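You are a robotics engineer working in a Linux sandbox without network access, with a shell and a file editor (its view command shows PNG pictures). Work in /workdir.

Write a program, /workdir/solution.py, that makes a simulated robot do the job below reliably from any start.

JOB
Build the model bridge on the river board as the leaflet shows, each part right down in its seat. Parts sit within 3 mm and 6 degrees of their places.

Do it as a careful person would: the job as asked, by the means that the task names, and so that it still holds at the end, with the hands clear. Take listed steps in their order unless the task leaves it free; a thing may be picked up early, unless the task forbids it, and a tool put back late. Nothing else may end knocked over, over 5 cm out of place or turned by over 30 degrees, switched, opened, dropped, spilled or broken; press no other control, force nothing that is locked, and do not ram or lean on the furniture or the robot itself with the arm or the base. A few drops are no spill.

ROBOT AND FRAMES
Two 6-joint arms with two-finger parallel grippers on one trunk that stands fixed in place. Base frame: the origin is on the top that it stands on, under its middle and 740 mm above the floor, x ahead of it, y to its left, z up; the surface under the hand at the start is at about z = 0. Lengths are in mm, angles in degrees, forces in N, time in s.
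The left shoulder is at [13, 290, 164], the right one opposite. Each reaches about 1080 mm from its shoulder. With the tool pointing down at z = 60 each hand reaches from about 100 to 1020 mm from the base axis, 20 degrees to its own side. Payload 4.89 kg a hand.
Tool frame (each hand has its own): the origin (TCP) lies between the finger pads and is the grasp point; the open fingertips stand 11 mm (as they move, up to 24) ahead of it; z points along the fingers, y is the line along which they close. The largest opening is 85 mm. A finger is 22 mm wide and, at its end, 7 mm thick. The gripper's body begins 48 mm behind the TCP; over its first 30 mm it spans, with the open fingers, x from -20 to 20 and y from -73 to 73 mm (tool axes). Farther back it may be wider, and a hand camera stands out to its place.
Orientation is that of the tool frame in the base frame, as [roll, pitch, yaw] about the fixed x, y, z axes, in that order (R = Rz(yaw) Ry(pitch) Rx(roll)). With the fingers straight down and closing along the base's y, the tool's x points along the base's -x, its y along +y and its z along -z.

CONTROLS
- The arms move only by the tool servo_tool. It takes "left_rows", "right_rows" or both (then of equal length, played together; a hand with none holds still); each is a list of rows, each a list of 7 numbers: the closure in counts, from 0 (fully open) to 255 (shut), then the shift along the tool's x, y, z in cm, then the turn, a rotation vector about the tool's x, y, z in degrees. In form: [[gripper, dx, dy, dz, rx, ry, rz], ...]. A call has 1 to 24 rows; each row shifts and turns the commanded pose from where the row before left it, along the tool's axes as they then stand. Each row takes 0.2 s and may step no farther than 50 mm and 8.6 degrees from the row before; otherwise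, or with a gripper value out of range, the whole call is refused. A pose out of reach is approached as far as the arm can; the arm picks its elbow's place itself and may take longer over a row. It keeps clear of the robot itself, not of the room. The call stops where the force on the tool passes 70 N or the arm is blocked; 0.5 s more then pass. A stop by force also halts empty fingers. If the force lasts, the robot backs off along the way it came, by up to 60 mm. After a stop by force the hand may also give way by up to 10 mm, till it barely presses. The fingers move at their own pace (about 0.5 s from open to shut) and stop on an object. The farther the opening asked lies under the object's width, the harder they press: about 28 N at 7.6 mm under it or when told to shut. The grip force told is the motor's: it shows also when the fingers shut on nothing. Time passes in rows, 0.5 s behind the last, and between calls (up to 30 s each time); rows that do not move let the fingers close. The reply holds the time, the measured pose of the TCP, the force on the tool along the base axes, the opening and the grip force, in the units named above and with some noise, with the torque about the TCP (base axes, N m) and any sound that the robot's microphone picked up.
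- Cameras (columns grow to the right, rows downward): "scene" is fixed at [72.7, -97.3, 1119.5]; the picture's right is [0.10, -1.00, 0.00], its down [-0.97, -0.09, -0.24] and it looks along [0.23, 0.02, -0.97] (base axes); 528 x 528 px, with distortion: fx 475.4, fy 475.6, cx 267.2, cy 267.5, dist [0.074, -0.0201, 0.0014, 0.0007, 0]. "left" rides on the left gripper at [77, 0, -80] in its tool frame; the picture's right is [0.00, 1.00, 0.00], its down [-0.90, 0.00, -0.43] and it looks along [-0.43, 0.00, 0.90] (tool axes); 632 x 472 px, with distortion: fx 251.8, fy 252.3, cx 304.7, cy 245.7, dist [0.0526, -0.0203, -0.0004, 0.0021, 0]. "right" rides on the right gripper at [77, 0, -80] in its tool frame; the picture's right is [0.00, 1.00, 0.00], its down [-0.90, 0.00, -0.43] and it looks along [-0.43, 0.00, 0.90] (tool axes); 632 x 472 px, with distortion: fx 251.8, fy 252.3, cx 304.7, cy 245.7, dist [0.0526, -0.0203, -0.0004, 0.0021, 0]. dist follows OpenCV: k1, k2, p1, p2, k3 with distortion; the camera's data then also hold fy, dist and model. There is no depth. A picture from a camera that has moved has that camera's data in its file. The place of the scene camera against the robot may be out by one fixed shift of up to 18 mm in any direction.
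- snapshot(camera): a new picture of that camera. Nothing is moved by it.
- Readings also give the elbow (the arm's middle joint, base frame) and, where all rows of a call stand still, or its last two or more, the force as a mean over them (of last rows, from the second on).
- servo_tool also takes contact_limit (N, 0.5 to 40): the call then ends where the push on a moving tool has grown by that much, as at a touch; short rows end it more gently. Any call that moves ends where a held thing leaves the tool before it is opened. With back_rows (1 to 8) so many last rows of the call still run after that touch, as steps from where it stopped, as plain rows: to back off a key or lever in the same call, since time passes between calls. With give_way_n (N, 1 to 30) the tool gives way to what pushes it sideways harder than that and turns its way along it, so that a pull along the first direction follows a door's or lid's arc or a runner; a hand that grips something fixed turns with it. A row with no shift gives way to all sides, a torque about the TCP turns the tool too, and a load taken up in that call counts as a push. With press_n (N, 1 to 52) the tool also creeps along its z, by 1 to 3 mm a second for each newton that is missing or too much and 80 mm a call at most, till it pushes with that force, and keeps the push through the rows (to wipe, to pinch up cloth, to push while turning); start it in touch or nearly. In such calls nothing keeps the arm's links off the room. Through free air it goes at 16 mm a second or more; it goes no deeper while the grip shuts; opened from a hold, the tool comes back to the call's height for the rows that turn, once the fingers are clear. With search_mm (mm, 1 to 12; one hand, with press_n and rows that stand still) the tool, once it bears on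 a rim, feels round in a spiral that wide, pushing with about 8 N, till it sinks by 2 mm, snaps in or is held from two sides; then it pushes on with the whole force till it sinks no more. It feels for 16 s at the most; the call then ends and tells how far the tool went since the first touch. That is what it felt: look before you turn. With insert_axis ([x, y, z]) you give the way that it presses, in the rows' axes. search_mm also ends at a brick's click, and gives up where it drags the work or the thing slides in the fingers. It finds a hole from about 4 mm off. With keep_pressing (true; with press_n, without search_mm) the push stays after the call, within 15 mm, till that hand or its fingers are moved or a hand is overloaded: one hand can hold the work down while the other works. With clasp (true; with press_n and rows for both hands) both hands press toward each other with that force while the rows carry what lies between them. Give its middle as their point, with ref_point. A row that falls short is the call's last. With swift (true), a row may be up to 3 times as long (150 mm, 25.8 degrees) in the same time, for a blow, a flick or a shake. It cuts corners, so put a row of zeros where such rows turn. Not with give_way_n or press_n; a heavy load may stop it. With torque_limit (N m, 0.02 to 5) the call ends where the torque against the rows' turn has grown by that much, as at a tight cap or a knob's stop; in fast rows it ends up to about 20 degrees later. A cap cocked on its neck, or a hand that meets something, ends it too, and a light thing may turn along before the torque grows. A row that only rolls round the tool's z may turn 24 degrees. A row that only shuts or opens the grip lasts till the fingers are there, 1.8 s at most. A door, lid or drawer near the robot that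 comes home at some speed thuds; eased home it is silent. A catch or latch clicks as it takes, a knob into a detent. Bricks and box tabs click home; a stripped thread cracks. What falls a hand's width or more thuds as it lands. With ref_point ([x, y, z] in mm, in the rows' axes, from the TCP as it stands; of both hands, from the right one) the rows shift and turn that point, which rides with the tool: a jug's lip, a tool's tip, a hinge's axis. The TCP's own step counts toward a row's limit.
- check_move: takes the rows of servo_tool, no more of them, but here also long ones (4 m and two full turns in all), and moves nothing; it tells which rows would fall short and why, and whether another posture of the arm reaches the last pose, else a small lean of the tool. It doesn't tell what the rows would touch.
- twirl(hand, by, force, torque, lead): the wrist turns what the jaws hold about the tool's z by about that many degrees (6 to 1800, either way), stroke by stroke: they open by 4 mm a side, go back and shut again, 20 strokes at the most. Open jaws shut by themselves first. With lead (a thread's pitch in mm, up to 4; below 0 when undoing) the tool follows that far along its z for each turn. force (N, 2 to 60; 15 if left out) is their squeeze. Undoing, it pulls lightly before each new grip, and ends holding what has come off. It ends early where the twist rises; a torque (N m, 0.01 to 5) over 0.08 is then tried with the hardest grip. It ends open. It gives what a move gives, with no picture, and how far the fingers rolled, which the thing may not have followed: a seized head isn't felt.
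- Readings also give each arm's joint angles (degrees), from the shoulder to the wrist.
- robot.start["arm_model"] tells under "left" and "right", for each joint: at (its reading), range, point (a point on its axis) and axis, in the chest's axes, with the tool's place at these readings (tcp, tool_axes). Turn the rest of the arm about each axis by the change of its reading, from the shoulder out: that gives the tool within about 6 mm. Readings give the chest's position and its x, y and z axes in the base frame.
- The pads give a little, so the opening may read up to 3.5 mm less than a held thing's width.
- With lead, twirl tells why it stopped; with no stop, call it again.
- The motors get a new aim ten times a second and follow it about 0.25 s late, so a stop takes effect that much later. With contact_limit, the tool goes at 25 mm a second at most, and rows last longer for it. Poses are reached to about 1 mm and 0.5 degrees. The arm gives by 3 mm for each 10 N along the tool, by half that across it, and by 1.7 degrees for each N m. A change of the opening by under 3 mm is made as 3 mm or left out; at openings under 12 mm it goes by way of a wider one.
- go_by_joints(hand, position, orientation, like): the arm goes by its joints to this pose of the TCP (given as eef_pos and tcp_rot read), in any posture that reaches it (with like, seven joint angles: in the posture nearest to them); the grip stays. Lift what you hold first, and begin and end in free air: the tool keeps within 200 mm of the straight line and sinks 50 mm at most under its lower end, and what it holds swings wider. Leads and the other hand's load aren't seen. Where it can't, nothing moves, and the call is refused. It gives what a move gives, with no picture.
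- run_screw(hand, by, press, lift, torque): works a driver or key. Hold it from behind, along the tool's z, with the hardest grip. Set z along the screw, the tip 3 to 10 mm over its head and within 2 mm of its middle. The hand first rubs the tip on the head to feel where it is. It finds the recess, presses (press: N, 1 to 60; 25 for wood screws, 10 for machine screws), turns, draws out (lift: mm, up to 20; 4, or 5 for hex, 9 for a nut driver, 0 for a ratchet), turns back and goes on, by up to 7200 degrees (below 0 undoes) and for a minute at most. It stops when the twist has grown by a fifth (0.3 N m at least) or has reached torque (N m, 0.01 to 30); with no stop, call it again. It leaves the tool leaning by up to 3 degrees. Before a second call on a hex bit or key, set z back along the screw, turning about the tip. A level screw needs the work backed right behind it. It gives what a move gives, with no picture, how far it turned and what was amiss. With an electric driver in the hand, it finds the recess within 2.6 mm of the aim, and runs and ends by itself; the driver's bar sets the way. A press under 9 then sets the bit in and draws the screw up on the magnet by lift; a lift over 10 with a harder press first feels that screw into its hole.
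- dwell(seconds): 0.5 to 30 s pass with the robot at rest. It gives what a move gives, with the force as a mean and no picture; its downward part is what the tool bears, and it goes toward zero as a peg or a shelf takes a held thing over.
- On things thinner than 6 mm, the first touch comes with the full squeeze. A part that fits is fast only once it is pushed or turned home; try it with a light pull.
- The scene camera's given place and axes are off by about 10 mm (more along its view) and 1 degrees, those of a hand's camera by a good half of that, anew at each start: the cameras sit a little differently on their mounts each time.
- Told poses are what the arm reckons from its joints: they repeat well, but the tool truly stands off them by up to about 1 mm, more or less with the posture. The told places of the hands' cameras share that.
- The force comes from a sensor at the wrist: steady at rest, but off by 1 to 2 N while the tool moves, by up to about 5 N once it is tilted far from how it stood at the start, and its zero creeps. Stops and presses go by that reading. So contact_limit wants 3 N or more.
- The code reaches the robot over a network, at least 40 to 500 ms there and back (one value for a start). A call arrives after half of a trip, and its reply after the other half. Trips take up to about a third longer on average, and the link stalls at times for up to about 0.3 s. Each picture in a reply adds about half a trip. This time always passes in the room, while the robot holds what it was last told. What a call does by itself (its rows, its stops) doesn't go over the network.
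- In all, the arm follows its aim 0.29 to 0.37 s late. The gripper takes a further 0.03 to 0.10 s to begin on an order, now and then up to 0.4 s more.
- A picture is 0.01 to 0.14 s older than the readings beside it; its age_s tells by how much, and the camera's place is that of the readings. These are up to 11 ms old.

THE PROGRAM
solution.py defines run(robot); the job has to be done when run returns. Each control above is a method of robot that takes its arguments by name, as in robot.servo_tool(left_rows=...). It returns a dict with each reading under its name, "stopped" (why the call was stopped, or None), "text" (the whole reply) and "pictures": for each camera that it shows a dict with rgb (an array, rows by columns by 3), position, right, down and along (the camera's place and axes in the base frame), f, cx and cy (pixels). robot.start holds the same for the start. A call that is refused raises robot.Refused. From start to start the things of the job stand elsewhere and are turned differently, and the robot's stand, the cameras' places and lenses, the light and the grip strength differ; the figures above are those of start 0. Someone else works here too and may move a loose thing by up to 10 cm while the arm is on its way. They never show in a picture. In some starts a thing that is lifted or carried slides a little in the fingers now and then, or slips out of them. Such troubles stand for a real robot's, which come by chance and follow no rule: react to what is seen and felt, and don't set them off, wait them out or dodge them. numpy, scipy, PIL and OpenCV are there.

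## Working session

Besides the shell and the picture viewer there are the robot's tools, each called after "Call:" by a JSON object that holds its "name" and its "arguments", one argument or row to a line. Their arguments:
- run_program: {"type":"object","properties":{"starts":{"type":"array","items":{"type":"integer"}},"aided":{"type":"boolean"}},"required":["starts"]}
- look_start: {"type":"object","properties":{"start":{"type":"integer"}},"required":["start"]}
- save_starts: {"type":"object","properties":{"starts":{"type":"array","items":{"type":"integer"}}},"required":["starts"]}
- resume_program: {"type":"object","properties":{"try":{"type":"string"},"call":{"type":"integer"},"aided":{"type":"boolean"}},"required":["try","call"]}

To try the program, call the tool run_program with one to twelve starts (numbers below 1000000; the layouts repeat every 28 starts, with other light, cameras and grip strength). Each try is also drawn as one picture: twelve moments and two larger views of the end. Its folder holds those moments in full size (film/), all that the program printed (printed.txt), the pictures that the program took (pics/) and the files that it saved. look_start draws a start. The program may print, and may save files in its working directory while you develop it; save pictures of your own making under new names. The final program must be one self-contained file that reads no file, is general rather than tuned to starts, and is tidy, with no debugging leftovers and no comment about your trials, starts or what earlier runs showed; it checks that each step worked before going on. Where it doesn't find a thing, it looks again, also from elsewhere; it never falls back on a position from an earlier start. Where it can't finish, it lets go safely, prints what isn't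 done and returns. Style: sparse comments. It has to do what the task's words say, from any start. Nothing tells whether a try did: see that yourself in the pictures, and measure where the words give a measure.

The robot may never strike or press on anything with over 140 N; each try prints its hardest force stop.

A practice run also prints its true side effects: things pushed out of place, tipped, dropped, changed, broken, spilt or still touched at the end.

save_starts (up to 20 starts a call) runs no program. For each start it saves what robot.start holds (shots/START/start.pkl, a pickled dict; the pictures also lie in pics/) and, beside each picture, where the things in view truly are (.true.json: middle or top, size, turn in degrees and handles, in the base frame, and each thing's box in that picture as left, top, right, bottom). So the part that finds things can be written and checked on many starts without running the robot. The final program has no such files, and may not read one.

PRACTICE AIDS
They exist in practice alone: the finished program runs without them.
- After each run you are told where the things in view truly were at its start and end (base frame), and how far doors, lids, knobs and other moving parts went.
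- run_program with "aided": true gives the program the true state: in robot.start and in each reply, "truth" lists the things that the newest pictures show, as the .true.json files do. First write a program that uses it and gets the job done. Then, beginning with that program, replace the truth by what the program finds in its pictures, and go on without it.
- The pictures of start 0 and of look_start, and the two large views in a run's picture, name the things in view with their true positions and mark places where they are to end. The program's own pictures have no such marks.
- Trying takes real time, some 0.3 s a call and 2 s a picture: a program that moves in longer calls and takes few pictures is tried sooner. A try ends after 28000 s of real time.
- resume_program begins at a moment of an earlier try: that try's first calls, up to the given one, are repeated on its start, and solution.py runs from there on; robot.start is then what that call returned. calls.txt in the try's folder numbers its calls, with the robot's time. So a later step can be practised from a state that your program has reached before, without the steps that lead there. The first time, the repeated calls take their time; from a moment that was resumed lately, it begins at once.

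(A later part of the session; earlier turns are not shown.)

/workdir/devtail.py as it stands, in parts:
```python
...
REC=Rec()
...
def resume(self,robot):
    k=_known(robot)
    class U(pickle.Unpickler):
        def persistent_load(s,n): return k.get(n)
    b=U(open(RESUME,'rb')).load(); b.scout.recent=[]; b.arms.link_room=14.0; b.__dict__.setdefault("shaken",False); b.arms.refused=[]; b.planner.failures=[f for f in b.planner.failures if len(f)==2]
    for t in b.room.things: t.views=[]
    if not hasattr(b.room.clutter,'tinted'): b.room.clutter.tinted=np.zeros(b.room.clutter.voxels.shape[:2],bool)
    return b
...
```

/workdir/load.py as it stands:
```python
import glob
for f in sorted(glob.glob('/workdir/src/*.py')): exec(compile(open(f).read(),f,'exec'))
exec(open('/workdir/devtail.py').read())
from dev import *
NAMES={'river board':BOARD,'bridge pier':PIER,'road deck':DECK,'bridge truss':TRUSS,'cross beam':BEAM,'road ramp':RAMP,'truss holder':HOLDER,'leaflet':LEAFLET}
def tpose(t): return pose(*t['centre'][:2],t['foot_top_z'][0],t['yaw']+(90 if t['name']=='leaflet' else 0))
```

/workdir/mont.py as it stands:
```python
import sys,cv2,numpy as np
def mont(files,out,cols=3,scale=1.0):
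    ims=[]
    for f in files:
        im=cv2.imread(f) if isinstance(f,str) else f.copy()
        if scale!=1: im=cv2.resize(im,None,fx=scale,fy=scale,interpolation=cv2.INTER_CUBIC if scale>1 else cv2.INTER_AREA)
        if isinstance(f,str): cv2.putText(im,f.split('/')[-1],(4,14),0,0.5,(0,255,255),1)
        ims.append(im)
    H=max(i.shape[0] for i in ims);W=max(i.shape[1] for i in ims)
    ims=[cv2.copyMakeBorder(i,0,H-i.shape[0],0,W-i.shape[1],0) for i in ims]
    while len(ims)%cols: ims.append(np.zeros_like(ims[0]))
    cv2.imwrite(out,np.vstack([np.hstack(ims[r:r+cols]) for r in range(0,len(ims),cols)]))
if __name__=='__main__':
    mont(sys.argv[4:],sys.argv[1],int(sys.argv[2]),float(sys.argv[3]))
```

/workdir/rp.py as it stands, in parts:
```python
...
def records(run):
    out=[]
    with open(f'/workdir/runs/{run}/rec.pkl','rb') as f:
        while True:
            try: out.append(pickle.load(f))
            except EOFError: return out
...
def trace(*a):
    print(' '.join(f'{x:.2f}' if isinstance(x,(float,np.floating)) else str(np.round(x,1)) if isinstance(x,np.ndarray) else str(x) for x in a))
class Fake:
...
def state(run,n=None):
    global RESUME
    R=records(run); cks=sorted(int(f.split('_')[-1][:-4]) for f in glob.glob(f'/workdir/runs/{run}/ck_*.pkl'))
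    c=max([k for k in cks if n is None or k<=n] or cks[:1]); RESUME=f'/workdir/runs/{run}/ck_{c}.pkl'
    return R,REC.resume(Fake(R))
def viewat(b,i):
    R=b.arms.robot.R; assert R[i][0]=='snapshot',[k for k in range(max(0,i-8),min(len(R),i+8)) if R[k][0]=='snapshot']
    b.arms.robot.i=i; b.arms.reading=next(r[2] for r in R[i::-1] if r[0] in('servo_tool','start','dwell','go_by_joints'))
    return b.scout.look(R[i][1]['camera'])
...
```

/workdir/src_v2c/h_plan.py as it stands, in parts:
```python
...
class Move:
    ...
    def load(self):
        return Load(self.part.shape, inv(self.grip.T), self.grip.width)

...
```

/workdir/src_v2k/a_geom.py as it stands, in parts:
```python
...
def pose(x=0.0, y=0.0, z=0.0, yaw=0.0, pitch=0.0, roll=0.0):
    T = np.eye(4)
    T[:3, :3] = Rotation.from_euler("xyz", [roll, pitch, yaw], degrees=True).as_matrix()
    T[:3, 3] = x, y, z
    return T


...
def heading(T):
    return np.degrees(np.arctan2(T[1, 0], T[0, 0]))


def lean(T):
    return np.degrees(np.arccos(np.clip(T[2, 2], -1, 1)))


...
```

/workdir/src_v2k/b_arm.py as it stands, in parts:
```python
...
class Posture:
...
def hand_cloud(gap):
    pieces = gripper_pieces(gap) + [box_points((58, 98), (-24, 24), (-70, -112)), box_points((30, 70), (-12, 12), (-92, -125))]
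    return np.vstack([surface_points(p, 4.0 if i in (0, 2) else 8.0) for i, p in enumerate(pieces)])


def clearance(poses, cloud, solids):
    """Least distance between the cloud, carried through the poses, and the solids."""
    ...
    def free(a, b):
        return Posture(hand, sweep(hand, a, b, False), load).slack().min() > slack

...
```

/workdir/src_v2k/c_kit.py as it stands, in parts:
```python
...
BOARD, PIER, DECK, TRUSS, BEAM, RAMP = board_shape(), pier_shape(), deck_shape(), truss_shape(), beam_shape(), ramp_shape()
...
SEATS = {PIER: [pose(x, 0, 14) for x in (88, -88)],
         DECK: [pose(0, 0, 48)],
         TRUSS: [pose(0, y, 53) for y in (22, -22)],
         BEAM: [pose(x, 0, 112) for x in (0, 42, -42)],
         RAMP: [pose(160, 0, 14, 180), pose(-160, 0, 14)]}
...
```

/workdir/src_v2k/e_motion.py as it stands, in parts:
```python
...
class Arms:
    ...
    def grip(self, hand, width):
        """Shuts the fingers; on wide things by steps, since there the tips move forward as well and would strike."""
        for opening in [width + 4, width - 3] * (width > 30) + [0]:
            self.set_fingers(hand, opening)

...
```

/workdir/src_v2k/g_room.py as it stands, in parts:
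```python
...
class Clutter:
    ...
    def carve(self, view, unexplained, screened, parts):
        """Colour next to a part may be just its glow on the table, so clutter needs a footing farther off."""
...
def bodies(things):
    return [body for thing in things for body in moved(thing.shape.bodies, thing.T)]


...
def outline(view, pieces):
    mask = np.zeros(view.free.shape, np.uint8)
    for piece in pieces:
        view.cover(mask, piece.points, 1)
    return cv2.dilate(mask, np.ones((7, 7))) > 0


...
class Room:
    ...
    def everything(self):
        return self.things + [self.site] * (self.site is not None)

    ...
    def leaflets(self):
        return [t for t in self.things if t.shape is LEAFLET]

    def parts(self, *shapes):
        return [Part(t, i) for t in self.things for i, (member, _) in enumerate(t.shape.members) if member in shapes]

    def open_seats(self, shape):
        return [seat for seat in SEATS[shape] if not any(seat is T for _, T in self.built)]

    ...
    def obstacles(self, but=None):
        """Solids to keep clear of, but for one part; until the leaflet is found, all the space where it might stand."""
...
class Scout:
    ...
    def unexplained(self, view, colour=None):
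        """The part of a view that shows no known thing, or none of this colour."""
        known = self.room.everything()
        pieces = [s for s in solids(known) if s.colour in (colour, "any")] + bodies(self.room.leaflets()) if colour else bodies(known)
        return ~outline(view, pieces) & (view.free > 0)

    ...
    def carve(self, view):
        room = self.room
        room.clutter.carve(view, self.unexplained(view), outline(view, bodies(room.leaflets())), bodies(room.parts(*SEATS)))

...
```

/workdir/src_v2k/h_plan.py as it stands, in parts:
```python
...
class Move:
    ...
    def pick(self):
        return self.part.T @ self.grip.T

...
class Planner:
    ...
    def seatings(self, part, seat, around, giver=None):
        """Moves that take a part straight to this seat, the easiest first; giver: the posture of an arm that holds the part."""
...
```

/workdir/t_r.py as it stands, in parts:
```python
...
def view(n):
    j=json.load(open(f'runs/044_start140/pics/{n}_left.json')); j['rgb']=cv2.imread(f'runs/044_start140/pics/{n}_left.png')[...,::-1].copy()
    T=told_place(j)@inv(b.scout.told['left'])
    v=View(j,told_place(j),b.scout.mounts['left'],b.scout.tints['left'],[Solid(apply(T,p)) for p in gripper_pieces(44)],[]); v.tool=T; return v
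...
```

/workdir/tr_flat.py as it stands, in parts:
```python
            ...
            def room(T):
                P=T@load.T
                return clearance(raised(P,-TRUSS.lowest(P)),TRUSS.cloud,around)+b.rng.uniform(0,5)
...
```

```bash
cd /workdir && cat src/e_motion.py && sed -n 1,110p src/d_vision.py
```

```text
# ---------------------------------------------------------------- moving

class Setback(Exception):
    """A step did not work out. lost: the shape that has gone missing, and where it was last known to be."""

    def __init__(self, text, lost=None):
        super().__init__(text)
        self.lost = lost


class Load:
    """A part in a hand: the grip that it was taken with, its pose in the tool's frame, and whether that pose is sure."""

    def __init__(self, shape, grip, sure=True):
        self.shape, self.grip, self.width, self.T, self.sure = shape, grip, grip.width, inv(grip.T), sure


def carried_cloud(load):
    if load:
        return np.r_[hand_cloud(load.width)[::4], apply(load.T, load.shape.cloud[::3]), apply(load.T, load.shape.hull.points)]
    return hand_cloud(85)[::4]


def rest_poses(hand):
    poses = []
    for angle, span, z in itertools.product((10, -15, 35, -40, 60, -80, -120, -160, 90, 120), (400, 300), (380, 500)):
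        a = -SIDE[hand] * angle
        poses.append(tool(*(SHOULDER[hand] + apply(pose(yaw=a), [span, 0, 0]))[:2], z, a))
    return [T for T, slack in zip(poses, Posture(hand, poses).slack()) if slack > 10]


def overhead(hand, T, height):
    """The pose so much higher up; at the end of the arm's reach it lies nearer to the shoulder."""
    poses = [shifted(T, height * UP + step * unit((SHOULDER[hand] - T[:3, 3]) * [1, 1, 0])) for step in range(0, 121, 10)]
    return poses[np.argmax(Posture(hand, poses).reserve > 4)]


def crossings(hand, A, B, wide):
    """Simple ways from A to B: straight, round the shoulder, and by a stop nearer to it or farther out."""
    for span, arc in itertools.product((None, 400, 520, 330)[:1 + 3 * wide], (False, True)):
        stops = [A, B]
        if span:
            half = sweep(hand, A, B, True)
            stops.insert(1, half[(len(half) - 1) // 2].copy())
            stops[1][:2, 3] = SHOULDER[hand][:2] + span * unit(stops[1][:2, 3] - SHOULDER[hand][:2])
        yield stops, arc


class Arms:
    """Plays paths on the arms and keeps track of the commanded poses."""

    def __init__(self, robot, room):
        self.robot, self.reading, self.room = robot, robot.start, room
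        self.aim = {h: self.measured(h) for h in HANDS}
        self.doubt = dict.fromkeys(HANDS, 0.3)
        self.opening, self.load = dict.fromkeys(HANDS, 85), dict.fromkeys(HANDS)
        self.rests, self.link_room, self.refused = {h: rest_poses(h) for h in HANDS}, 14.0, []

    def measured(self, hand):
        return pose(*self.reading[hand + "_eef_pos"], *self.reading[hand + "_tcp_rot"][::-1])

    def gap(self, hand):
        return self.reading[hand + "_finger_gap"]

    def force(self, hand):
        return np.array(self.reading.get(hand + "_mean force") or self.reading[hand + "_wrist_force"], float)

    def rows(self, hand, poses):
        steps = [untwist(inv(a) @ b) * [0.1, 0.1, 0.1, 1, 1, 1] for a, b in zip([self.aim[hand]] + poses, poses)]
        return [[255 - 3 * self.opening[hand], *map(float, step)] for step in steps]

    def play(self, hand, poses=(), still=0, retreating=False, **options):
        """Runs through the poses; tells whether a touch ended the move."""
        path = [T for a, b in itertools.pairwise([self.aim[hand], *poses]) for T in between(a, b, 49, 8.5)]
        poses = path + [path[-1] if path else self.aim[hand]] * still
        for i in range(0, len(poses), 24):
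            chunk, start, load, self.refused = poses[i:i + 24], self.aim[hand], self.load[hand], []
            try:
                self.reading = self.robot.servo_tool(**{hand + "_rows": self.rows(hand, chunk)}, **options)
            except self.robot.Refused as refusal:
                raise Setback(f"a move of the {hand} hand was refused: {refusal}") from None
            stop, end, reached = self.reading["stopped"] or "", chunk[-1], self.measured(hand)
            touched = "as much as was asked" in stop
            if touched:
                way = unit(end[:3, 3] - start[:3, 3])
                self.aim[hand] = shifted(end, way * (way @ (reached - end)[:3, 3]))
            elif "press_n" in options:
                self.aim[hand], self.doubt[hand] = raised(reached, -0.36 * self.force(hand)[2]), 4.0
            elif stop or np.abs(untwist(inv(end) @ reached)).max() > 8:
                self.aim[hand], self.doubt[hand], stop = reached, 4.0, stop or "it fell short"
            else:
                self.aim[hand] = end
            if load and ("left the tool" in stop or self.gap(hand) < load.width - 4):
                self.set_fingers(hand, load.width + 4)
                raise Setback(f"the {load.shape.name} slipped out of the {hand} hand", (load.shape, apply(reached @ load.T, load.shape.middle)))
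            if touched:
                return True
            if stop:
                passed = [start] + chunk
                last = np.argmin([np.linalg.norm(untwist(inv(T) @ reached)) for T in passed])
                if not retreating:
                    self.play(hand, [passed[max(0, last - 1)]], retreating=True)
                raise Setback(f"the {hand} hand was stopped: {stop}")
        if path and still and not options:
            # Resting poses scatter about the commanded one, so their running mean tells where that lies.
            gain = self.doubt[hand] / (self.doubt[hand] + 1)
            self.aim[hand] = self.aim[hand] @ twist(gain * untwist(inv(self.aim[hand]) @ self.measured(hand)))
            self.doubt[hand] = gain + 0.05
        return False

    def line(self, hand, goal, step=30.0, still=0, **options):
        return self.play(hand, between(self.aim[hand], goal, step), still, **options)

    def press(self, hand, force, poses=(), still=4):
        self.play(hand, poses, still, press_n=force, insert_axis=[float(v) for v in -self.aim[hand][2, :3]])

    def press_home(self, hand, force):
        for _ in range(4):
            self.press(hand, force)
            if self.force(hand)[2] > 0.7 * force:
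                return

    def set_fingers(self, hand, opening):
        self.opening[hand] = min(85, opening)
        if opening:
            self.load[hand] = None
        self.play(hand, still=2)

    def grip(self, hand, width):
        """Shuts the fingers; on wide things by steps, since there the tips move forward as well and would strike."""
        for opening in [width + 4, width - 3] * (width > 30) + [0]:
            self.set_fingers(hand, opening)

    def rise(self, hand, height):
        """Goes straight up to this height, or as far toward it as the arm can."""
        poses = [raised(self.aim[hand], dz) for dz in np.arange(0, height - self.aim[hand][2, 3] + 10, 20)]
        if len(poses) > 1:
            slack = Posture(hand, poses).slack()
            slack = np.minimum(slack, Posture(hand, poses).slack_to(Posture(OTHER[hand], self.aim[OTHER[hand]])))
            self.line(hand, poses[np.cumprod(slack >= min(0, slack[0] - 1)).sum() - 1], still=2)

    def reachable(self, hand, poses):
        spaced = [poses[i] for i in np.unique(np.linspace(0, len(poses) - 1, 25).round().astype(int)[1:])]
        question = {hand + "_rows": self.rows(hand, spaced)}
        with contextlib.suppress(self.robot.Refused):
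            if question not in self.refused and "fall short" not in self.robot.check_move(**question)["text"]:
                return True
        self.refused.append(question)
        return False

    def routes(self, hand, start, goal, load, solids):
        """Ways that rise, cross over and come down again, clear of the solids and of the arm itself. Loads stay low."""
        cloud, ends, clutter = carried_cloud(load), Posture(hand, [start, goal], load), [self.room.clutter]
        low = [apply(T, cloud)[:, 2].min() for T in (start, goal)]
        slack = min(0.0, ends.slack().min() - 1)
        link_room = min(self.link_room, link_clearance(Posture(hand, start), solids + clutter)[0] - 2)
        margin = min(12.0, clearance(raised(start, max(0.0, 120 - low[0])), cloud, solids) - 5, clearance(goal, cloud, solids) - 1)

        def ways(level, plain):
            A, B = (overhead(hand, T, level - z) if level > z else T for T, z in zip((start, goal), low))
            ascent = between(start, A, 30) + [A] if A[2, 3] > start[2, 3] + 1 else []
            descent = [B] + between(B, goal, 35) if B[2, 3] > goal[2, 3] else []
            for stops, arc in crossings(hand, A, B, level >= 120) if plain else ((way, False) for way in detours(hand, A, B, load, slack)):
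                onward = [T for a, b in itertools.pairwise(stops) for T in sweep(hand, a, b, arc)] + descent
                posture = Posture(hand, ascent + onward, load)
                if posture.slack().min() >= slack and np.abs(np.diff(posture.roll)).max(initial=0) < 90:
                    if link_clearance(posture, solids + clutter).min() > link_room:
                        dense = [T for a, b in itertools.pairwise([A] + onward) for T in between(a, b, 16, 6)]
                        if clearance(dense, cloud, solids + clutter * (level < 120)) > margin:
                            yield ascent + onward

        found = False
        if link_clearance(Posture(hand, goal), solids + clutter)[0] > link_room:
            for level in [24, 42, 66, 98] * bool(load) + [120, 160, 220, 300]:
                for path in ways(level, True):
                    found = True
                    yield path
            if not found:
                yield from ways(150, False)

    def refuges(self, hand, coming):
        """Poses in which this arm would be clear of the other one's coming postures: the roomy ones first, the present one best."""
        slacks = [(min(p.slack_to(Posture(hand, T)).min() for p in coming), T) for T in [self.aim[hand]] + self.rests[hand]]
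        return [T for slack, T in sorted(slacks, key=lambda pair: pair[0] < 30) if slack > 0]

    def make_way(self, hand, coming, polite=True):
        refuges = self.refuges(hand, coming)
        moves = (T is self.aim[hand] or not self.load[hand] and self.travel(hand, T, polite=polite) for T in refuges[:6])
        return any(moves) or any(T is self.aim[hand] for T in refuges)

    def travel(self, hand, goal, then=(), polite=False):
        """Goes to the goal through free air; the poses in then, which are to follow, have to be open as well.

        A polite move leaves the other arm where it is."""
        other, then, load = OTHER[hand], list(then), self.load[hand]
        for i, path in enumerate(itertools.islice(self.routes(hand, self.aim[hand], goal, load, self.room.obstacles()), 9)):
            posture = Posture(hand, path + then, load)
            slack = posture.slack_to(Posture(other, self.aim[other]))
            if slack.min() < 30 and not polite and i < 3 and self.make_way(other, [posture]) or slack.min() > np.clip(slack[0] - 1, -8, 0):
                if self.reachable(hand, path + then):
                    self.play(hand, path, still=2)
                    return True
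        return False
# ---------------------------------------------------------------- seeing

# Log colour ratios (red to green, both to blue), measured from the table's.
CHROMA = {"table": (0.0, 0.0), "stone": (-0.01, 0.07), "road": (-0.10, -0.15), "paper": (-0.06, -0.07),
          "white": (-0.06, -0.05), "wood": (0.11, 0.30), "green": (-0.43, 0.26), "blue": (-0.45, -0.55),
          "red": (0.85, 0.45), "yellow": (0.16, 1.10), "any": (0.0, 0.0)}
# Where each colour's pixels lie: across and along the drift of the light's colour, and in brightness.
WINDOWS = {"stone": ((-0.12, -0.09, -0.038, -0.018), (-0.04, 0.0, 0.18, 0.26)),
           "road": ((-0.07, -0.04, 0.03, 0.06), (-0.35, -0.25, -0.1, -0.05), (-2.0, -1.5, 0.25, 0.45)),
           "paper": ((-0.09, -0.06, -0.012, 0.005), (-0.2, -0.14, -0.02, 0.02), (-0.1, 0.15, 3, 4)),
           "wood": ((-0.22, -0.16, -0.03, 0.01), (0.13, 0.2, 0.5, 0.62)),
           "green": ((-0.9, -0.75, -0.42, -0.28), (0.0, 0.12, 0.4, 0.52)),
           "blue": ((-0.35, -0.25, 0.02, 0.08), (-1.2, -0.9, -0.3, -0.15)),
           "red": ((0.3, 0.45, 1.2, 1.5), (0.1, 0.25, 0.9, 1.2)),
           "yellow": ((-1.5, -1.2, -0.28, -0.19), (0.38, 0.5, 2.2, 2.6))}
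COLOURS = list(CHROMA)
CHROMAS = np.array(list(CHROMA.values()))
VIVID = [COLOURS.index(c) for c in ("road", "green", "blue", "red", "yellow")]


def sample(image, uv):
    flat = uv.reshape(-1, 2).astype(np.float32)
    rows = np.resize(flat, (len(flat) // 1024 + 1, 1024, 2))
    values = cv2.remap(image, rows, None, cv2.INTER_LINEAR, borderMode=cv2.BORDER_CONSTANT)
    return values.reshape(-1, *image.shape[2:])[:len(flat)].reshape(uv.shape[:-1] + image.shape[2:])


def cast(eye, rays, solids):
    """For each ray the depth, colour, face normal and index of the first solid that it meets."""
    depth, colour = np.full(len(rays), np.inf), np.zeros(len(rays), int)
    normal, index = np.zeros((len(rays), 3)), np.full(len(rays), -1)
    ways = unit(rays)
    for i, solid in enumerate(solids):
        middle = solid.points.mean(0) - eye
        spare = middle @ middle - ((solid.points - middle - eye) ** 2).sum(1).max()
        near = np.flatnonzero(ways @ middle > (np.sqrt(spare) if spare > 0 else -np.inf))
        if len(near):
            t, face = solid.meet(eye, rays[near])
            first = t < depth[near]
            hit = near[first]
            depth[hit], colour[hit], index[hit] = t[first], COLOURS.index(solid.colour), i
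            normal[hit] = UP if solid.round else solid.planes[face[first], :3]
    return depth, colour, normal, index


def told_place(picture):
    T = np.eye(4)
    T[:3, :3] = Rotation.from_matrix(np.column_stack([picture[k] for k in ("right", "down", "along")])).as_matrix()
    T[:3, 3] = picture["position"]
    return T


class Camera:
    """A pinhole at a pose, with the parts of the picture that the robot leaves free."""

    def __init__(self, picture, T):
        self.focal, self.centre = np.array([picture["f"], picture["fy"]]), np.array([picture["cx"], picture["cy"]])
        self.size, self.T = np.array(picture["rgb"].shape[1::-1]), T

    def project(self, points):
        local = (points - self.T[:3, 3]) @ self.T[:3, :3]
        return local[..., :2] / np.maximum(local[..., 2:], 5.0) * self.focal + self.centre, local[..., 2]

    def rays(self, uv):
        return np.c_[(uv - self.centre) / self.focal, np.ones(len(uv))] @ self.T[:3, :3].T

    def on_level(self, uv, z):
        rays = self.rays(uv)
        return self.T[:3, 3] + rays * ((z - self.T[2, 3]) / np.minimum(rays[:, 2], -0.05))[:, None]

    def cover(self, mask, points, value):
        depth = self.project(points)[1] - 8
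        front, back = points[depth > 0], points[depth <= 0]
        if len(front):
            share = depth[depth > 0, None] / (depth[depth > 0, None] - depth[depth <= 0])
            cut = front[:, None] + share[..., None] * (back - front[:, None])
            uv = self.project(np.r_[front, cut.reshape(-1, 3)])[0]
            cv2.fillConvexPoly(mask, cv2.convexHull(uv.round().astype(np.int32)), value)


class View(Camera):
    """One picture, straightened and prepared for finding colours and edges."""

    def __init__(self, picture, told, mount, tints, gripper, links):
        super().__init__(picture, told @ mount)
        self.told = told
        K = np.array([[self.focal[0], 0, self.centre[0]], [0, self.focal[1], self.centre[1]], [0, 0, 1]])
        maps = cv2.initUndistortRectifyMap(K, np.array(picture["dist"], float), None, K, tuple(self.size), cv2.CV_32FC1)
        rgb = cv2.remap(picture["rgb"], *maps, cv2.INTER_CUBIC, borderMode=cv2.BORDER_REPLICATE)
        self.rgb = rgb  # dev
        free = cv2.remap(np.ones(rgb.shape[:2], np.uint8), *maps, cv2.INTER_NEAREST)
        ball = unit(box_points((-1, 0, 1), (-1, 0, 1), (-1, 0, 1)))
        for a, b, radius in links:
            self.cover(free, np.vstack([a + (b - a) * t + (radius + 4) * ball for t in (0, 0.25, 0.5, 0.75, 1)]), 0)
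        self.room = cv2.erode(free, np.ones((5, 5)), borderValue=0).astype(np.float32)
        for solid in gripper:
            self.cover(free, solid.points, 0)
        self.free = cv2.erode(free, np.ones((13, 13)), borderValue=1) * self.room
        self.gripper = gripper

        sharp = cv2.GaussianBlur(rgb.astype(np.float32), (0, 0), 0.6)
        self.scale = 128 * (cv2.GaussianBlur(sharp.mean(2), (0, 0), 3.0) + 25)
        self.slopes = [cv2.Sobel(sharp, cv2.CV_32F, i, 1 - i, scale=128 / 8).round().astype(np.int16) for i in (1, 0)]
        logs = np.log(cv2.GaussianBlur(sharp, (0, 0), 0.8) + 4)
        chroma = np.dstack([logs[..., 0] - logs[..., 1], logs[..., :2].mean(2) - logs[..., 2]])
        self.light = logs.mean(2)

        # The table's tint is the commonest one in front of the robot; the camera's earlier pictures have a say too.
        u, v = box_points(np.arange(0, self.size[0], 5), np.arange(0, self.size[1], 5), (0,)).astype(int).T[:2]
        x, y, _ = self.on_level(np.c_[u, v], 0).T
```

```bash
cd /workdir && export OMP_NUM_THREADS=1 OPENBLAS_NUM_THREADS=1 && sed -n 110,140p src/d_vision.py && cat > t_c.py <<'E'
exec(open('rp.py').read())
R,b=state('046_start158',54)
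def top(c):
    g=c.gaps; h=((g<0)*c.voxels[...,2]).max(2); im=cv2.applyColorMap(np.clip(h*2.2+40*(h>0),0,255).astype(np.uint8),cv2.COLORMAP_JET); im[h==0]=(60,60,60)
    return cv2.resize(im[::-1,::-1],None,fx=6,fy=6,interpolation=cv2.INTER_NEAREST)
a=top(b.room.clutter)
v=viewat(b,59); 
f=((np.linalg.norm(v.chroma, axis=2) > 0.17) & (v.light > -1.2))
print('antler',v.chroma[140:160,440:460].mean((0,1)),v.light[140:160,440:460].mean(),'table',v.chroma[100:120,250:300].mean((0,1)),v.light[100:120,250:300].mean())
b.scout.carve(v); c=top(b.room.clutter)
im=v.rgb[...,::-1].copy(); im[f,0]=255
l=cv2.applyColorMap(np.clip(128+v.light*128,0,255).astype(np.uint8),cv2.COLORMAP_JET)
from mont import mont
mont([im,l,a[:,:632],c[:,:632]],'t.png',2)
part=b.room.parts(PIER)[0]; around=b.room.obstacles(part)
for seat in b.room.open_seats(PIER):
    for m in itertools.islice(b.planner.seatings(part,seat,around),10):
        print(m.hand,round(m.cost,2),m.grip.width,m.opening,round(heading(m.pick())+180),round(180-lean(m.pick())),round(clearance(m.pick(), hand_cloud(m.opening), [b.room.clutter])))
E
python t_c.py
```

```text
        x, y, _ = self.on_level(np.c_[u, v], 0).T
        table = (self.free[v, u] > 0) & (x > -60) & (x < 450) & (np.abs(y) < 520)
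        bins = np.arange(-0.2, 0.45, 0.01)
        counts = ndimage.gaussian_filter(np.histogram2d(*chroma[v, u][table].T, bins=(bins, bins))[0], 2)
        if table.mean() > 0.2 or not tints:
            tints.append(bins[np.array(np.unravel_index(counts.argmax(), counts.shape))] + 0.005)
        self.grey = np.median(tints, 0).astype(np.float32)
        alike = (self.free[v, u] > 0) & (np.abs(chroma[v, u] - self.grey).max(1) < 0.04)
        if alike.mean() > 0.05:
            self.grey = np.median(chroma[v, u][alike], 0)
        self.chroma = chroma - self.grey
        self.light -= np.median(self.light[v, u][alike]) if alike.any() else 4.8

    def hide(self, solids):
        """Leaves out the part of the picture that a held thing covers."""
        mask = np.ones(self.free.shape, np.uint8)
        for solid in solids:
            self.cover(mask, solid.points, 0)
        self.free = self.free * cv2.erode(mask, np.ones((9, 9)), borderValue=1)

    def likeness(self):
        """For each colour, how much each pixel looks like it, from 0 to 250."""
        a, b = cv2.split(cv2.GaussianBlur(self.chroma, (0, 0), 0.7))
        maps = np.zeros((len(COLOURS), *a.shape), np.uint8)
        # Shade can be warm enough to hide the little by which the road differs from the table.
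        cooled = np.clip(CHROMA["road"][1], b + 0.22 * np.clip(self.light + 0.4, -0.7, 0), b)
        for name, windows in WINDOWS.items():
            shares = [np.interp(v, w, (0, 1, 1, 0)) for v, w in zip((a - 0.65 * b, cooled if name == "road" else b, self.light), windows)]
            maps[COLOURS.index(name)] = 250 * np.min(shares, 0) + 0.5
        return maps
antler [-0.03  0.07] 0.5578487 table [0.01 0.02] -0.15316968
left 2.19 24 44 89 10 17
left 2.19 24 44 269 10 18
left 2.2 24 44 89 10 17
left 2.2 24 44 269 10 18
left 2.54 24 44 89 0 8
left 2.54 24 44 269 0 8
left 2.55 24 44 89 0 8
left 2.55 24 44 269 0 8
left 3.67 24 44 89 20 26
left 3.67 24 44 269 20 26
```

View /workdir/t.png

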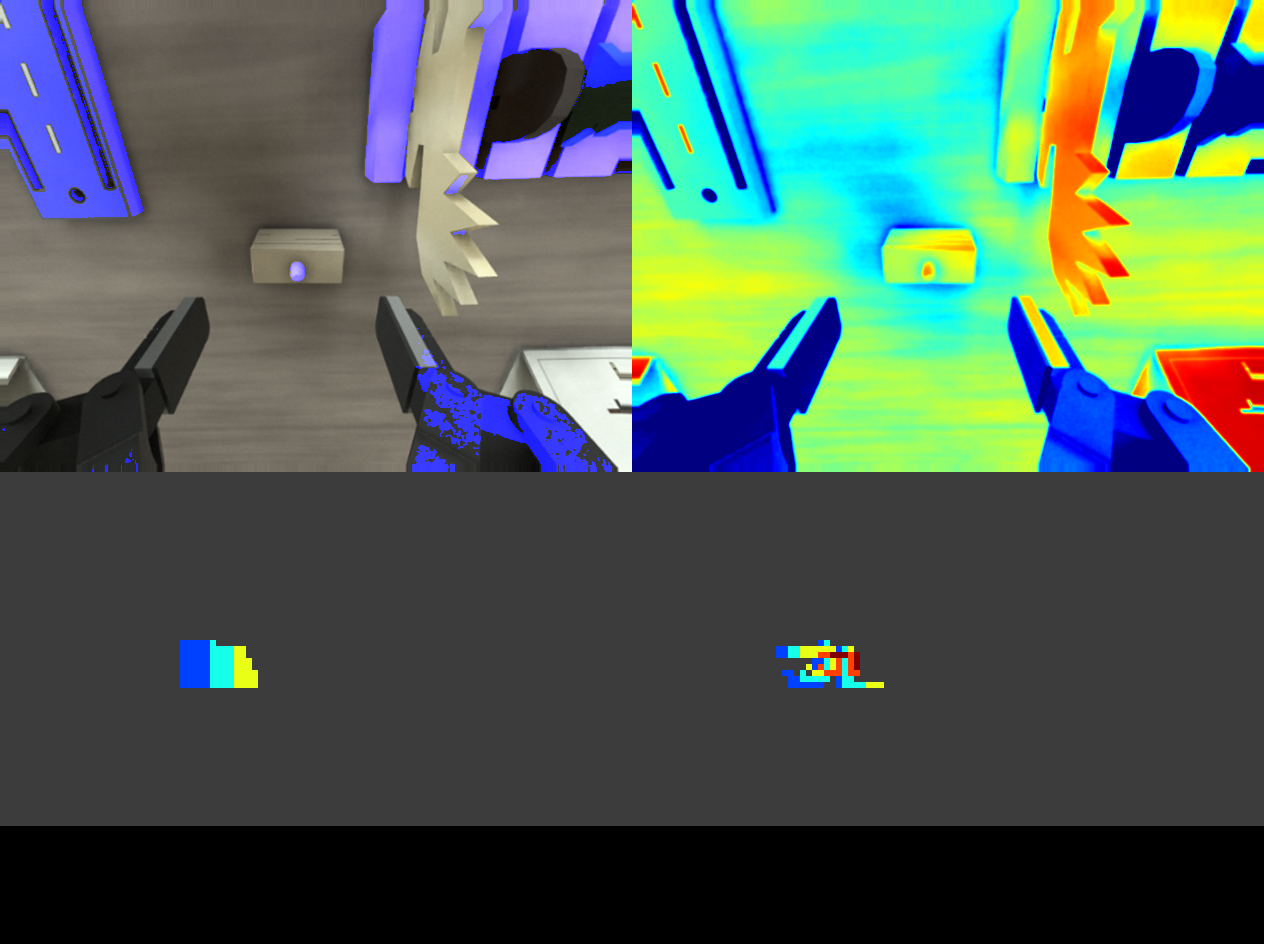

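```bash
cd /workdir && export OMP_NUM_THREADS=1 OPENBLAS_NUM_THREADS=1 && cat > t_c2.py <<'E'
exec(open('rp.py').read())
from mont import mont
import os
def top(c,room):
    g=c.gaps; h=((g<0)*c.voxels[...,2]).max(2); im=cv2.applyColorMap(np.clip(h*2.2+40*(h>0),0,255).astype(np.uint8),cv2.COLORMAP_JET); im[h==0]=(60,60,60)
    im=cv2.resize(im,None,fx=2,fy=2,interpolation=cv2.INTER_NEAREST)
    for s in bodies(room.everything()):
        p=((s.points[:,:2]-[0,-960])/6+1)[:,::-1].round().astype(np.int32); cv2.polylines(im,[cv2.convexHull(p)],True,(255,255,255),1)
    return im[::-1,::-1].copy()
ims=[]
for d in sorted(glob.glob('runs/04[0236]_*')):
    run=d[5:]; global RESUME
    cks=sorted(int(f.split('_')[-1][:-4]) for f in glob.glob(f'{d}/ck_*.pkl'))
    def ck(c):
        global RESUME
        RESUME=f'{d}/ck_{c}.pkl'; return REC.resume(Fake([(0,0,None)]))
    b=ck(cks[1]); e=ck(cks[-1])
    im=top(e.room.clutter,b.room); cv2.putText(im,f'{run[9:]} L{int(run[9:])%28}',(2,12),0,0.4,(0,255,255),1); ims.append(cv2.copyMakeBorder(im,1,1,1,1,0))
mont(ims,'t.png',4)
E
python t_c2.py
```

```text
(no output)
```

View /workdir/t.png

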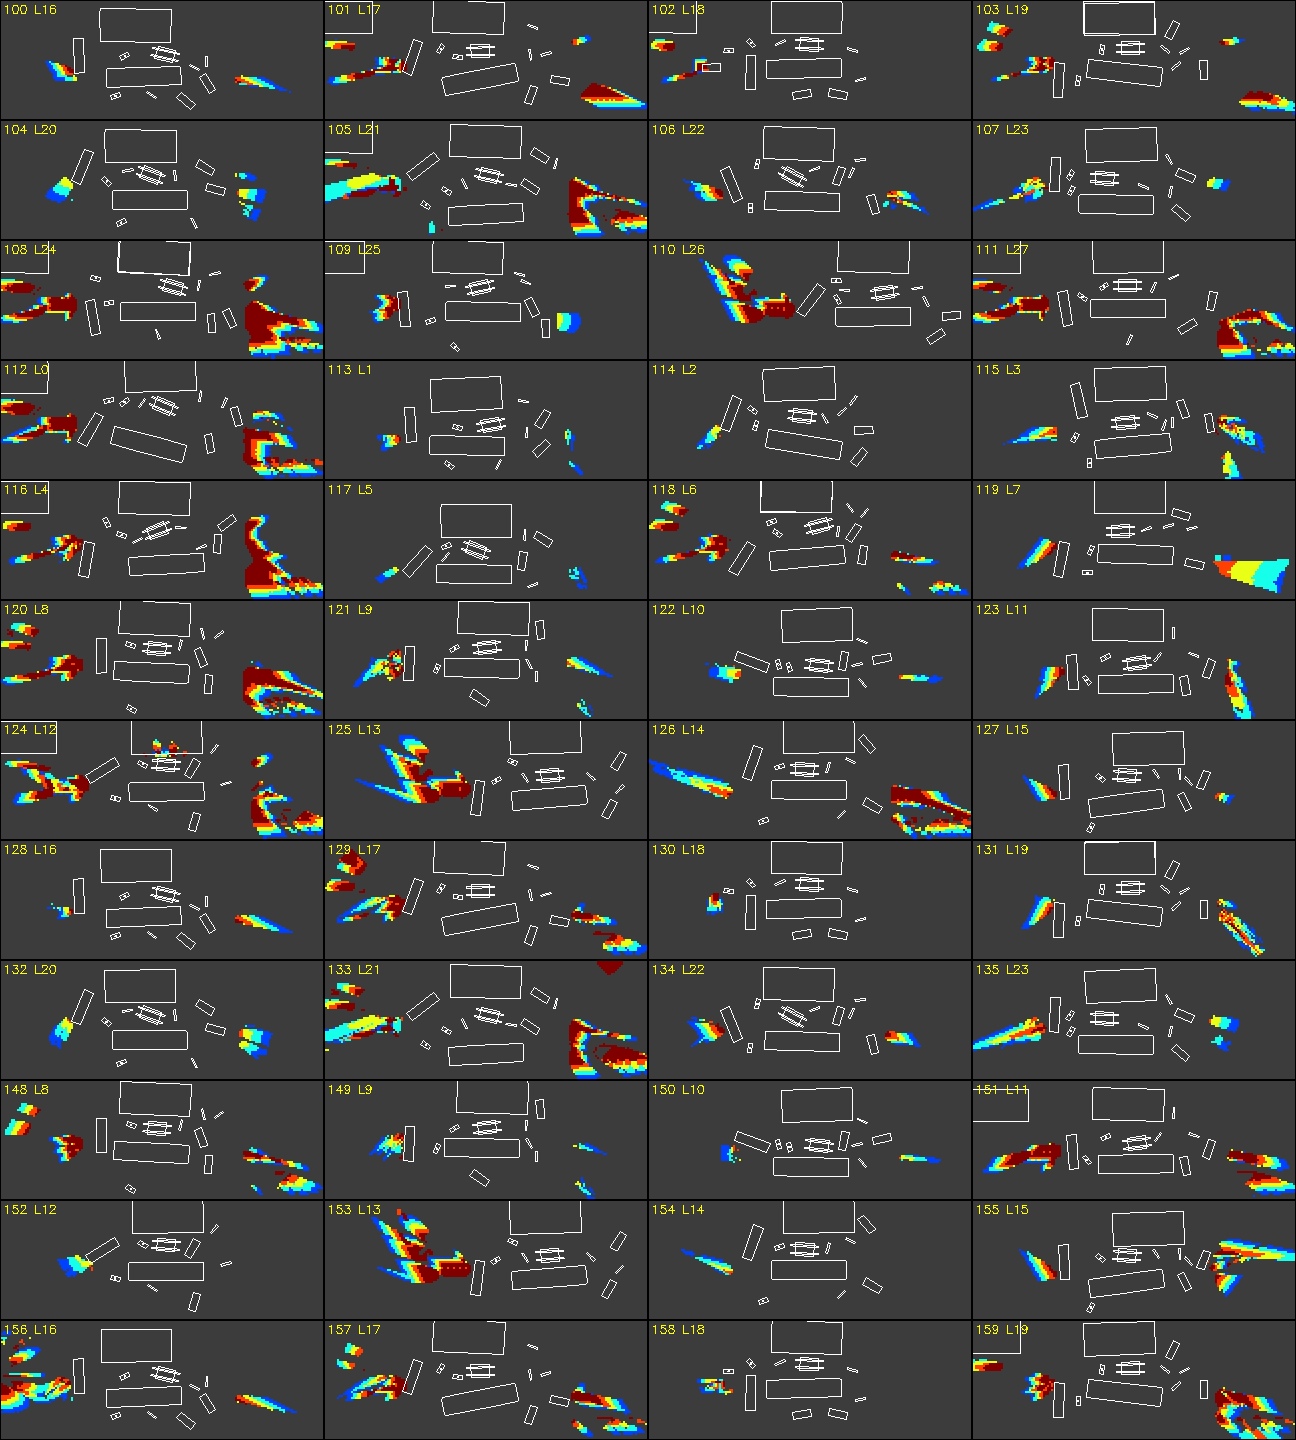

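```bash
cd /workdir && python - <<'E'
import glob,json,collections
D=collections.defaultdict(list)
for f in glob.glob('shots/*/pics/*.true.json')+glob.glob('runs/*/pics/*.true.json'):
    j=json.load(open(f))
    items=j if isinstance(j,list) else j.get('things') or list(j.values())[0]
    for t in items:
        if t['name'] not in ('river board','bridge pier','road deck','bridge truss','cross beam','road ramp','truss holder','leaflet'):
            D[t['name']].append((f.split('/')[1],t))
for k,v in D.items():
    print(k,len(v),{a:b for a,b in v[0][1].items() if a not in('name','box')})
    print('   ',sorted({(int(s)%28 if s.isdigit() else -1,*[round(x) for x in t['centre'][:2]]) for s,t in v}))
E
```

```text
antler piece 12 {'centre': [265.0, 599.0, 56.0], 'size': [6.0, 156.0, 88.0], 'yaw': -90.0, 'tilt': 0, 'foot_top_z': [12.0, 100.0]}
    [(13, 315, 149), (23, 265, 599), (24, 315, 549), (26, 315, 149)]
moose muzzle 12 {'centre': [265.0, 637.0, 38.0], 'size': [6.0, 36.0, 52.0], 'yaw': -90.0, 'tilt': 0, 'foot_top_z': [12.0, 64.0]}
    [(13, 315, 187), (23, 265, 637), (24, 315, 587), (26, 315, 187)]
fir sapling 9 {'centre': [265.0, 675.0, 44.0], 'size': [6.0, 42.0, 63.0], 'yaw': -90.0, 'tilt': 0, 'foot_top_z': [12.0, 75.0]}
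    [(23, 265, 675), (24, 315, 625), (26, 315, 225)]
moose scarf 9 {'centre': [265.0, 713.0, 43.0], 'size': [6.0, 46.0, 62.0], 'yaw': -90.0, 'tilt': 0, 'foot_top_z': [12.0, 74.0]}
    [(23, 265, 713), (24, 315, 663), (26, 315, 263)]
slotted holder 9 {'centre': [265.0, 675.0, 13.0], 'size': [190.0, 74.0, 26.0], 'yaw': -90.0, 'tilt': 0, 'foot_top_z': [0.0, 26.0]}
    [(23, 265, 675), (24, 315, 625), (26, 315, 225)]
```

```bash
cd /workdir && export OMP_NUM_THREADS=1 OPENBLAS_NUM_THREADS=1 && cat > cs.py <<'E'
# collects, per run, the views that were carved with and the picks
exec(open('rp.py').read())
import re,sys,os
os.makedirs('cs',exist_ok=True)
for d in sorted(glob.glob(sys.argv[1])):
    run=d[5:]; R=records(run); tr=open(d+'/trace.txt').read().splitlines()
    cks=sorted(int(f.split('_')[-1][:-4]) for f in glob.glob(f'{d}/ck_*.pkl'))
    def ck(n):
        global RESUME
        RESUME=f'{d}/ck_{max(c for c in cks[1:] if c<=max(n,cks[1]))}.pkl'; return REC.resume(Fake(R))
    out=[]
    def add(i):
        b=ck(i); v=viewat(b,i); room=b.room
        un=b.scout.unexplained(v); sc=outline(v,bodies(room.leaflets()))
        out.append(('view',i,dict(T=v.T,focal=v.focal,centre=v.centre,size=v.size,chroma=v.chroma.astype(np.float16),light=v.light.astype(np.float16),free=v.free.astype(np.uint8),rgb=cv2.imencode('.jpg',v.rgb[...,::-1])[1]),np.packbits(un),np.packbits(sc),[s.points for s in bodies(room.parts(*SEATS))]))
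    for i in range(cks[1]+1):
        if R[i][0]=='snapshot': add(i)
    mv=None
    for l in tr:
        n=int(l.split()[0][1:]); w=l.split()
        if w[1]=='move': mv=(n,w[2],w[3],float(l.split(' to ')[0].split()[-1])); out.append(('plan',n))
        if w[1]=='took' and mv:
            snaps=[i for i in range(mv[0]+1,n) if R[i][0]=='snapshot']
            if snaps: add(snaps[0])
            r=R[n][2]; h=mv[2]; out.append(('pick',n,mv[1],h,mv[3],pose(*r[h+'_eef_pos'],*r[h+'_tcp_rot'][::-1]))); mv=None
    pickle.dump((out,[s.points for s in bodies(ck(0).room.everything())]),open(f'cs/{run}.pkl','wb'))
E
(python cs.py 'runs/04[02]_*' > a.txt 2>&1 &); python cs.py 'runs/04[36]_*'; sleep 8; cat a.txt; du -sh cs; ls cs | wc -l
```

```text
1.8G	cs
41Traceback (most recent call last):
  File "/workdir/cs.py", line 21, in <module>
    if w[1]=='move': mv=(n,w[2],w[3],float(l.split(' to ')[0].split()[-1])); out.append(('plan',n))
                                     ~~~~~^^^^^^^^^^^^^^^^^^^^^^^^^^^^^^^^
ValueError: could not convert string to float: 'None'
```

```bash
cd /workdir && export OMP_NUM_THREADS=1 OPENBLAS_NUM_THREADS=1 && sed -i "s/float(l.split(' to ')\[0\].split()\[-1\])/float(l.split(' to ')[0].split()[-1].replace('None','10'))/; s/    run=d\[5:\]; R=records/    run=d[5:]\n    if os.path.exists(f'cs\/{run}.pkl'): continue\n    R=records/" cs.py && python cs.py 'runs/04[0236]_*'; ls cs | wc -l
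cat > t_c3.py <<'E'
exec(open('rp.py').read())
from mont import mont
import sys
class V(Camera):
    def __init__(s,d):
        s.__dict__.update(d); s.chroma=s.chroma.astype(np.float32); s.light=s.light.astype(np.float32); s.free=s.free.astype(np.float32)
def unp(x,v): return np.unpackbits(x)[:v.free.size].reshape(v.free.shape)>0
def odd(view):
    a,b=cv2.split(view.chroma)
    return (np.hypot(a,b)>0.17)|(np.abs(a-0.65*b)>0.04)|(view.light<-1.2)|(view.light>0.45)
if __name__=='__main__':
  ims=[]
  for f in sorted(glob.glob('cs/*.pkl'))[int(sys.argv[1])::4]:
    out,known=pickle.load(open(f,'rb'))
    for o,nx in zip(out,out[1:]):
        if o[0]=='view' and nx[0]=='pick' and nx[2]=='deck':
            v=V(o[2]); im=cv2.imdecode(v.rgb,1); m=cv2.morphologyEx((odd(v)&unp(o[3],v)).astype(np.uint8),cv2.MORPH_OPEN,np.ones((5,5)))>0
            im[m,0]=255; cv2.putText(im,f[3:-4],(4,20),0,0.7,(0,255,255),2); ims.append(im); break
  mont(ims,'t.png',3,0.66)
E
python t_c3.py 0
```

```text
48
```

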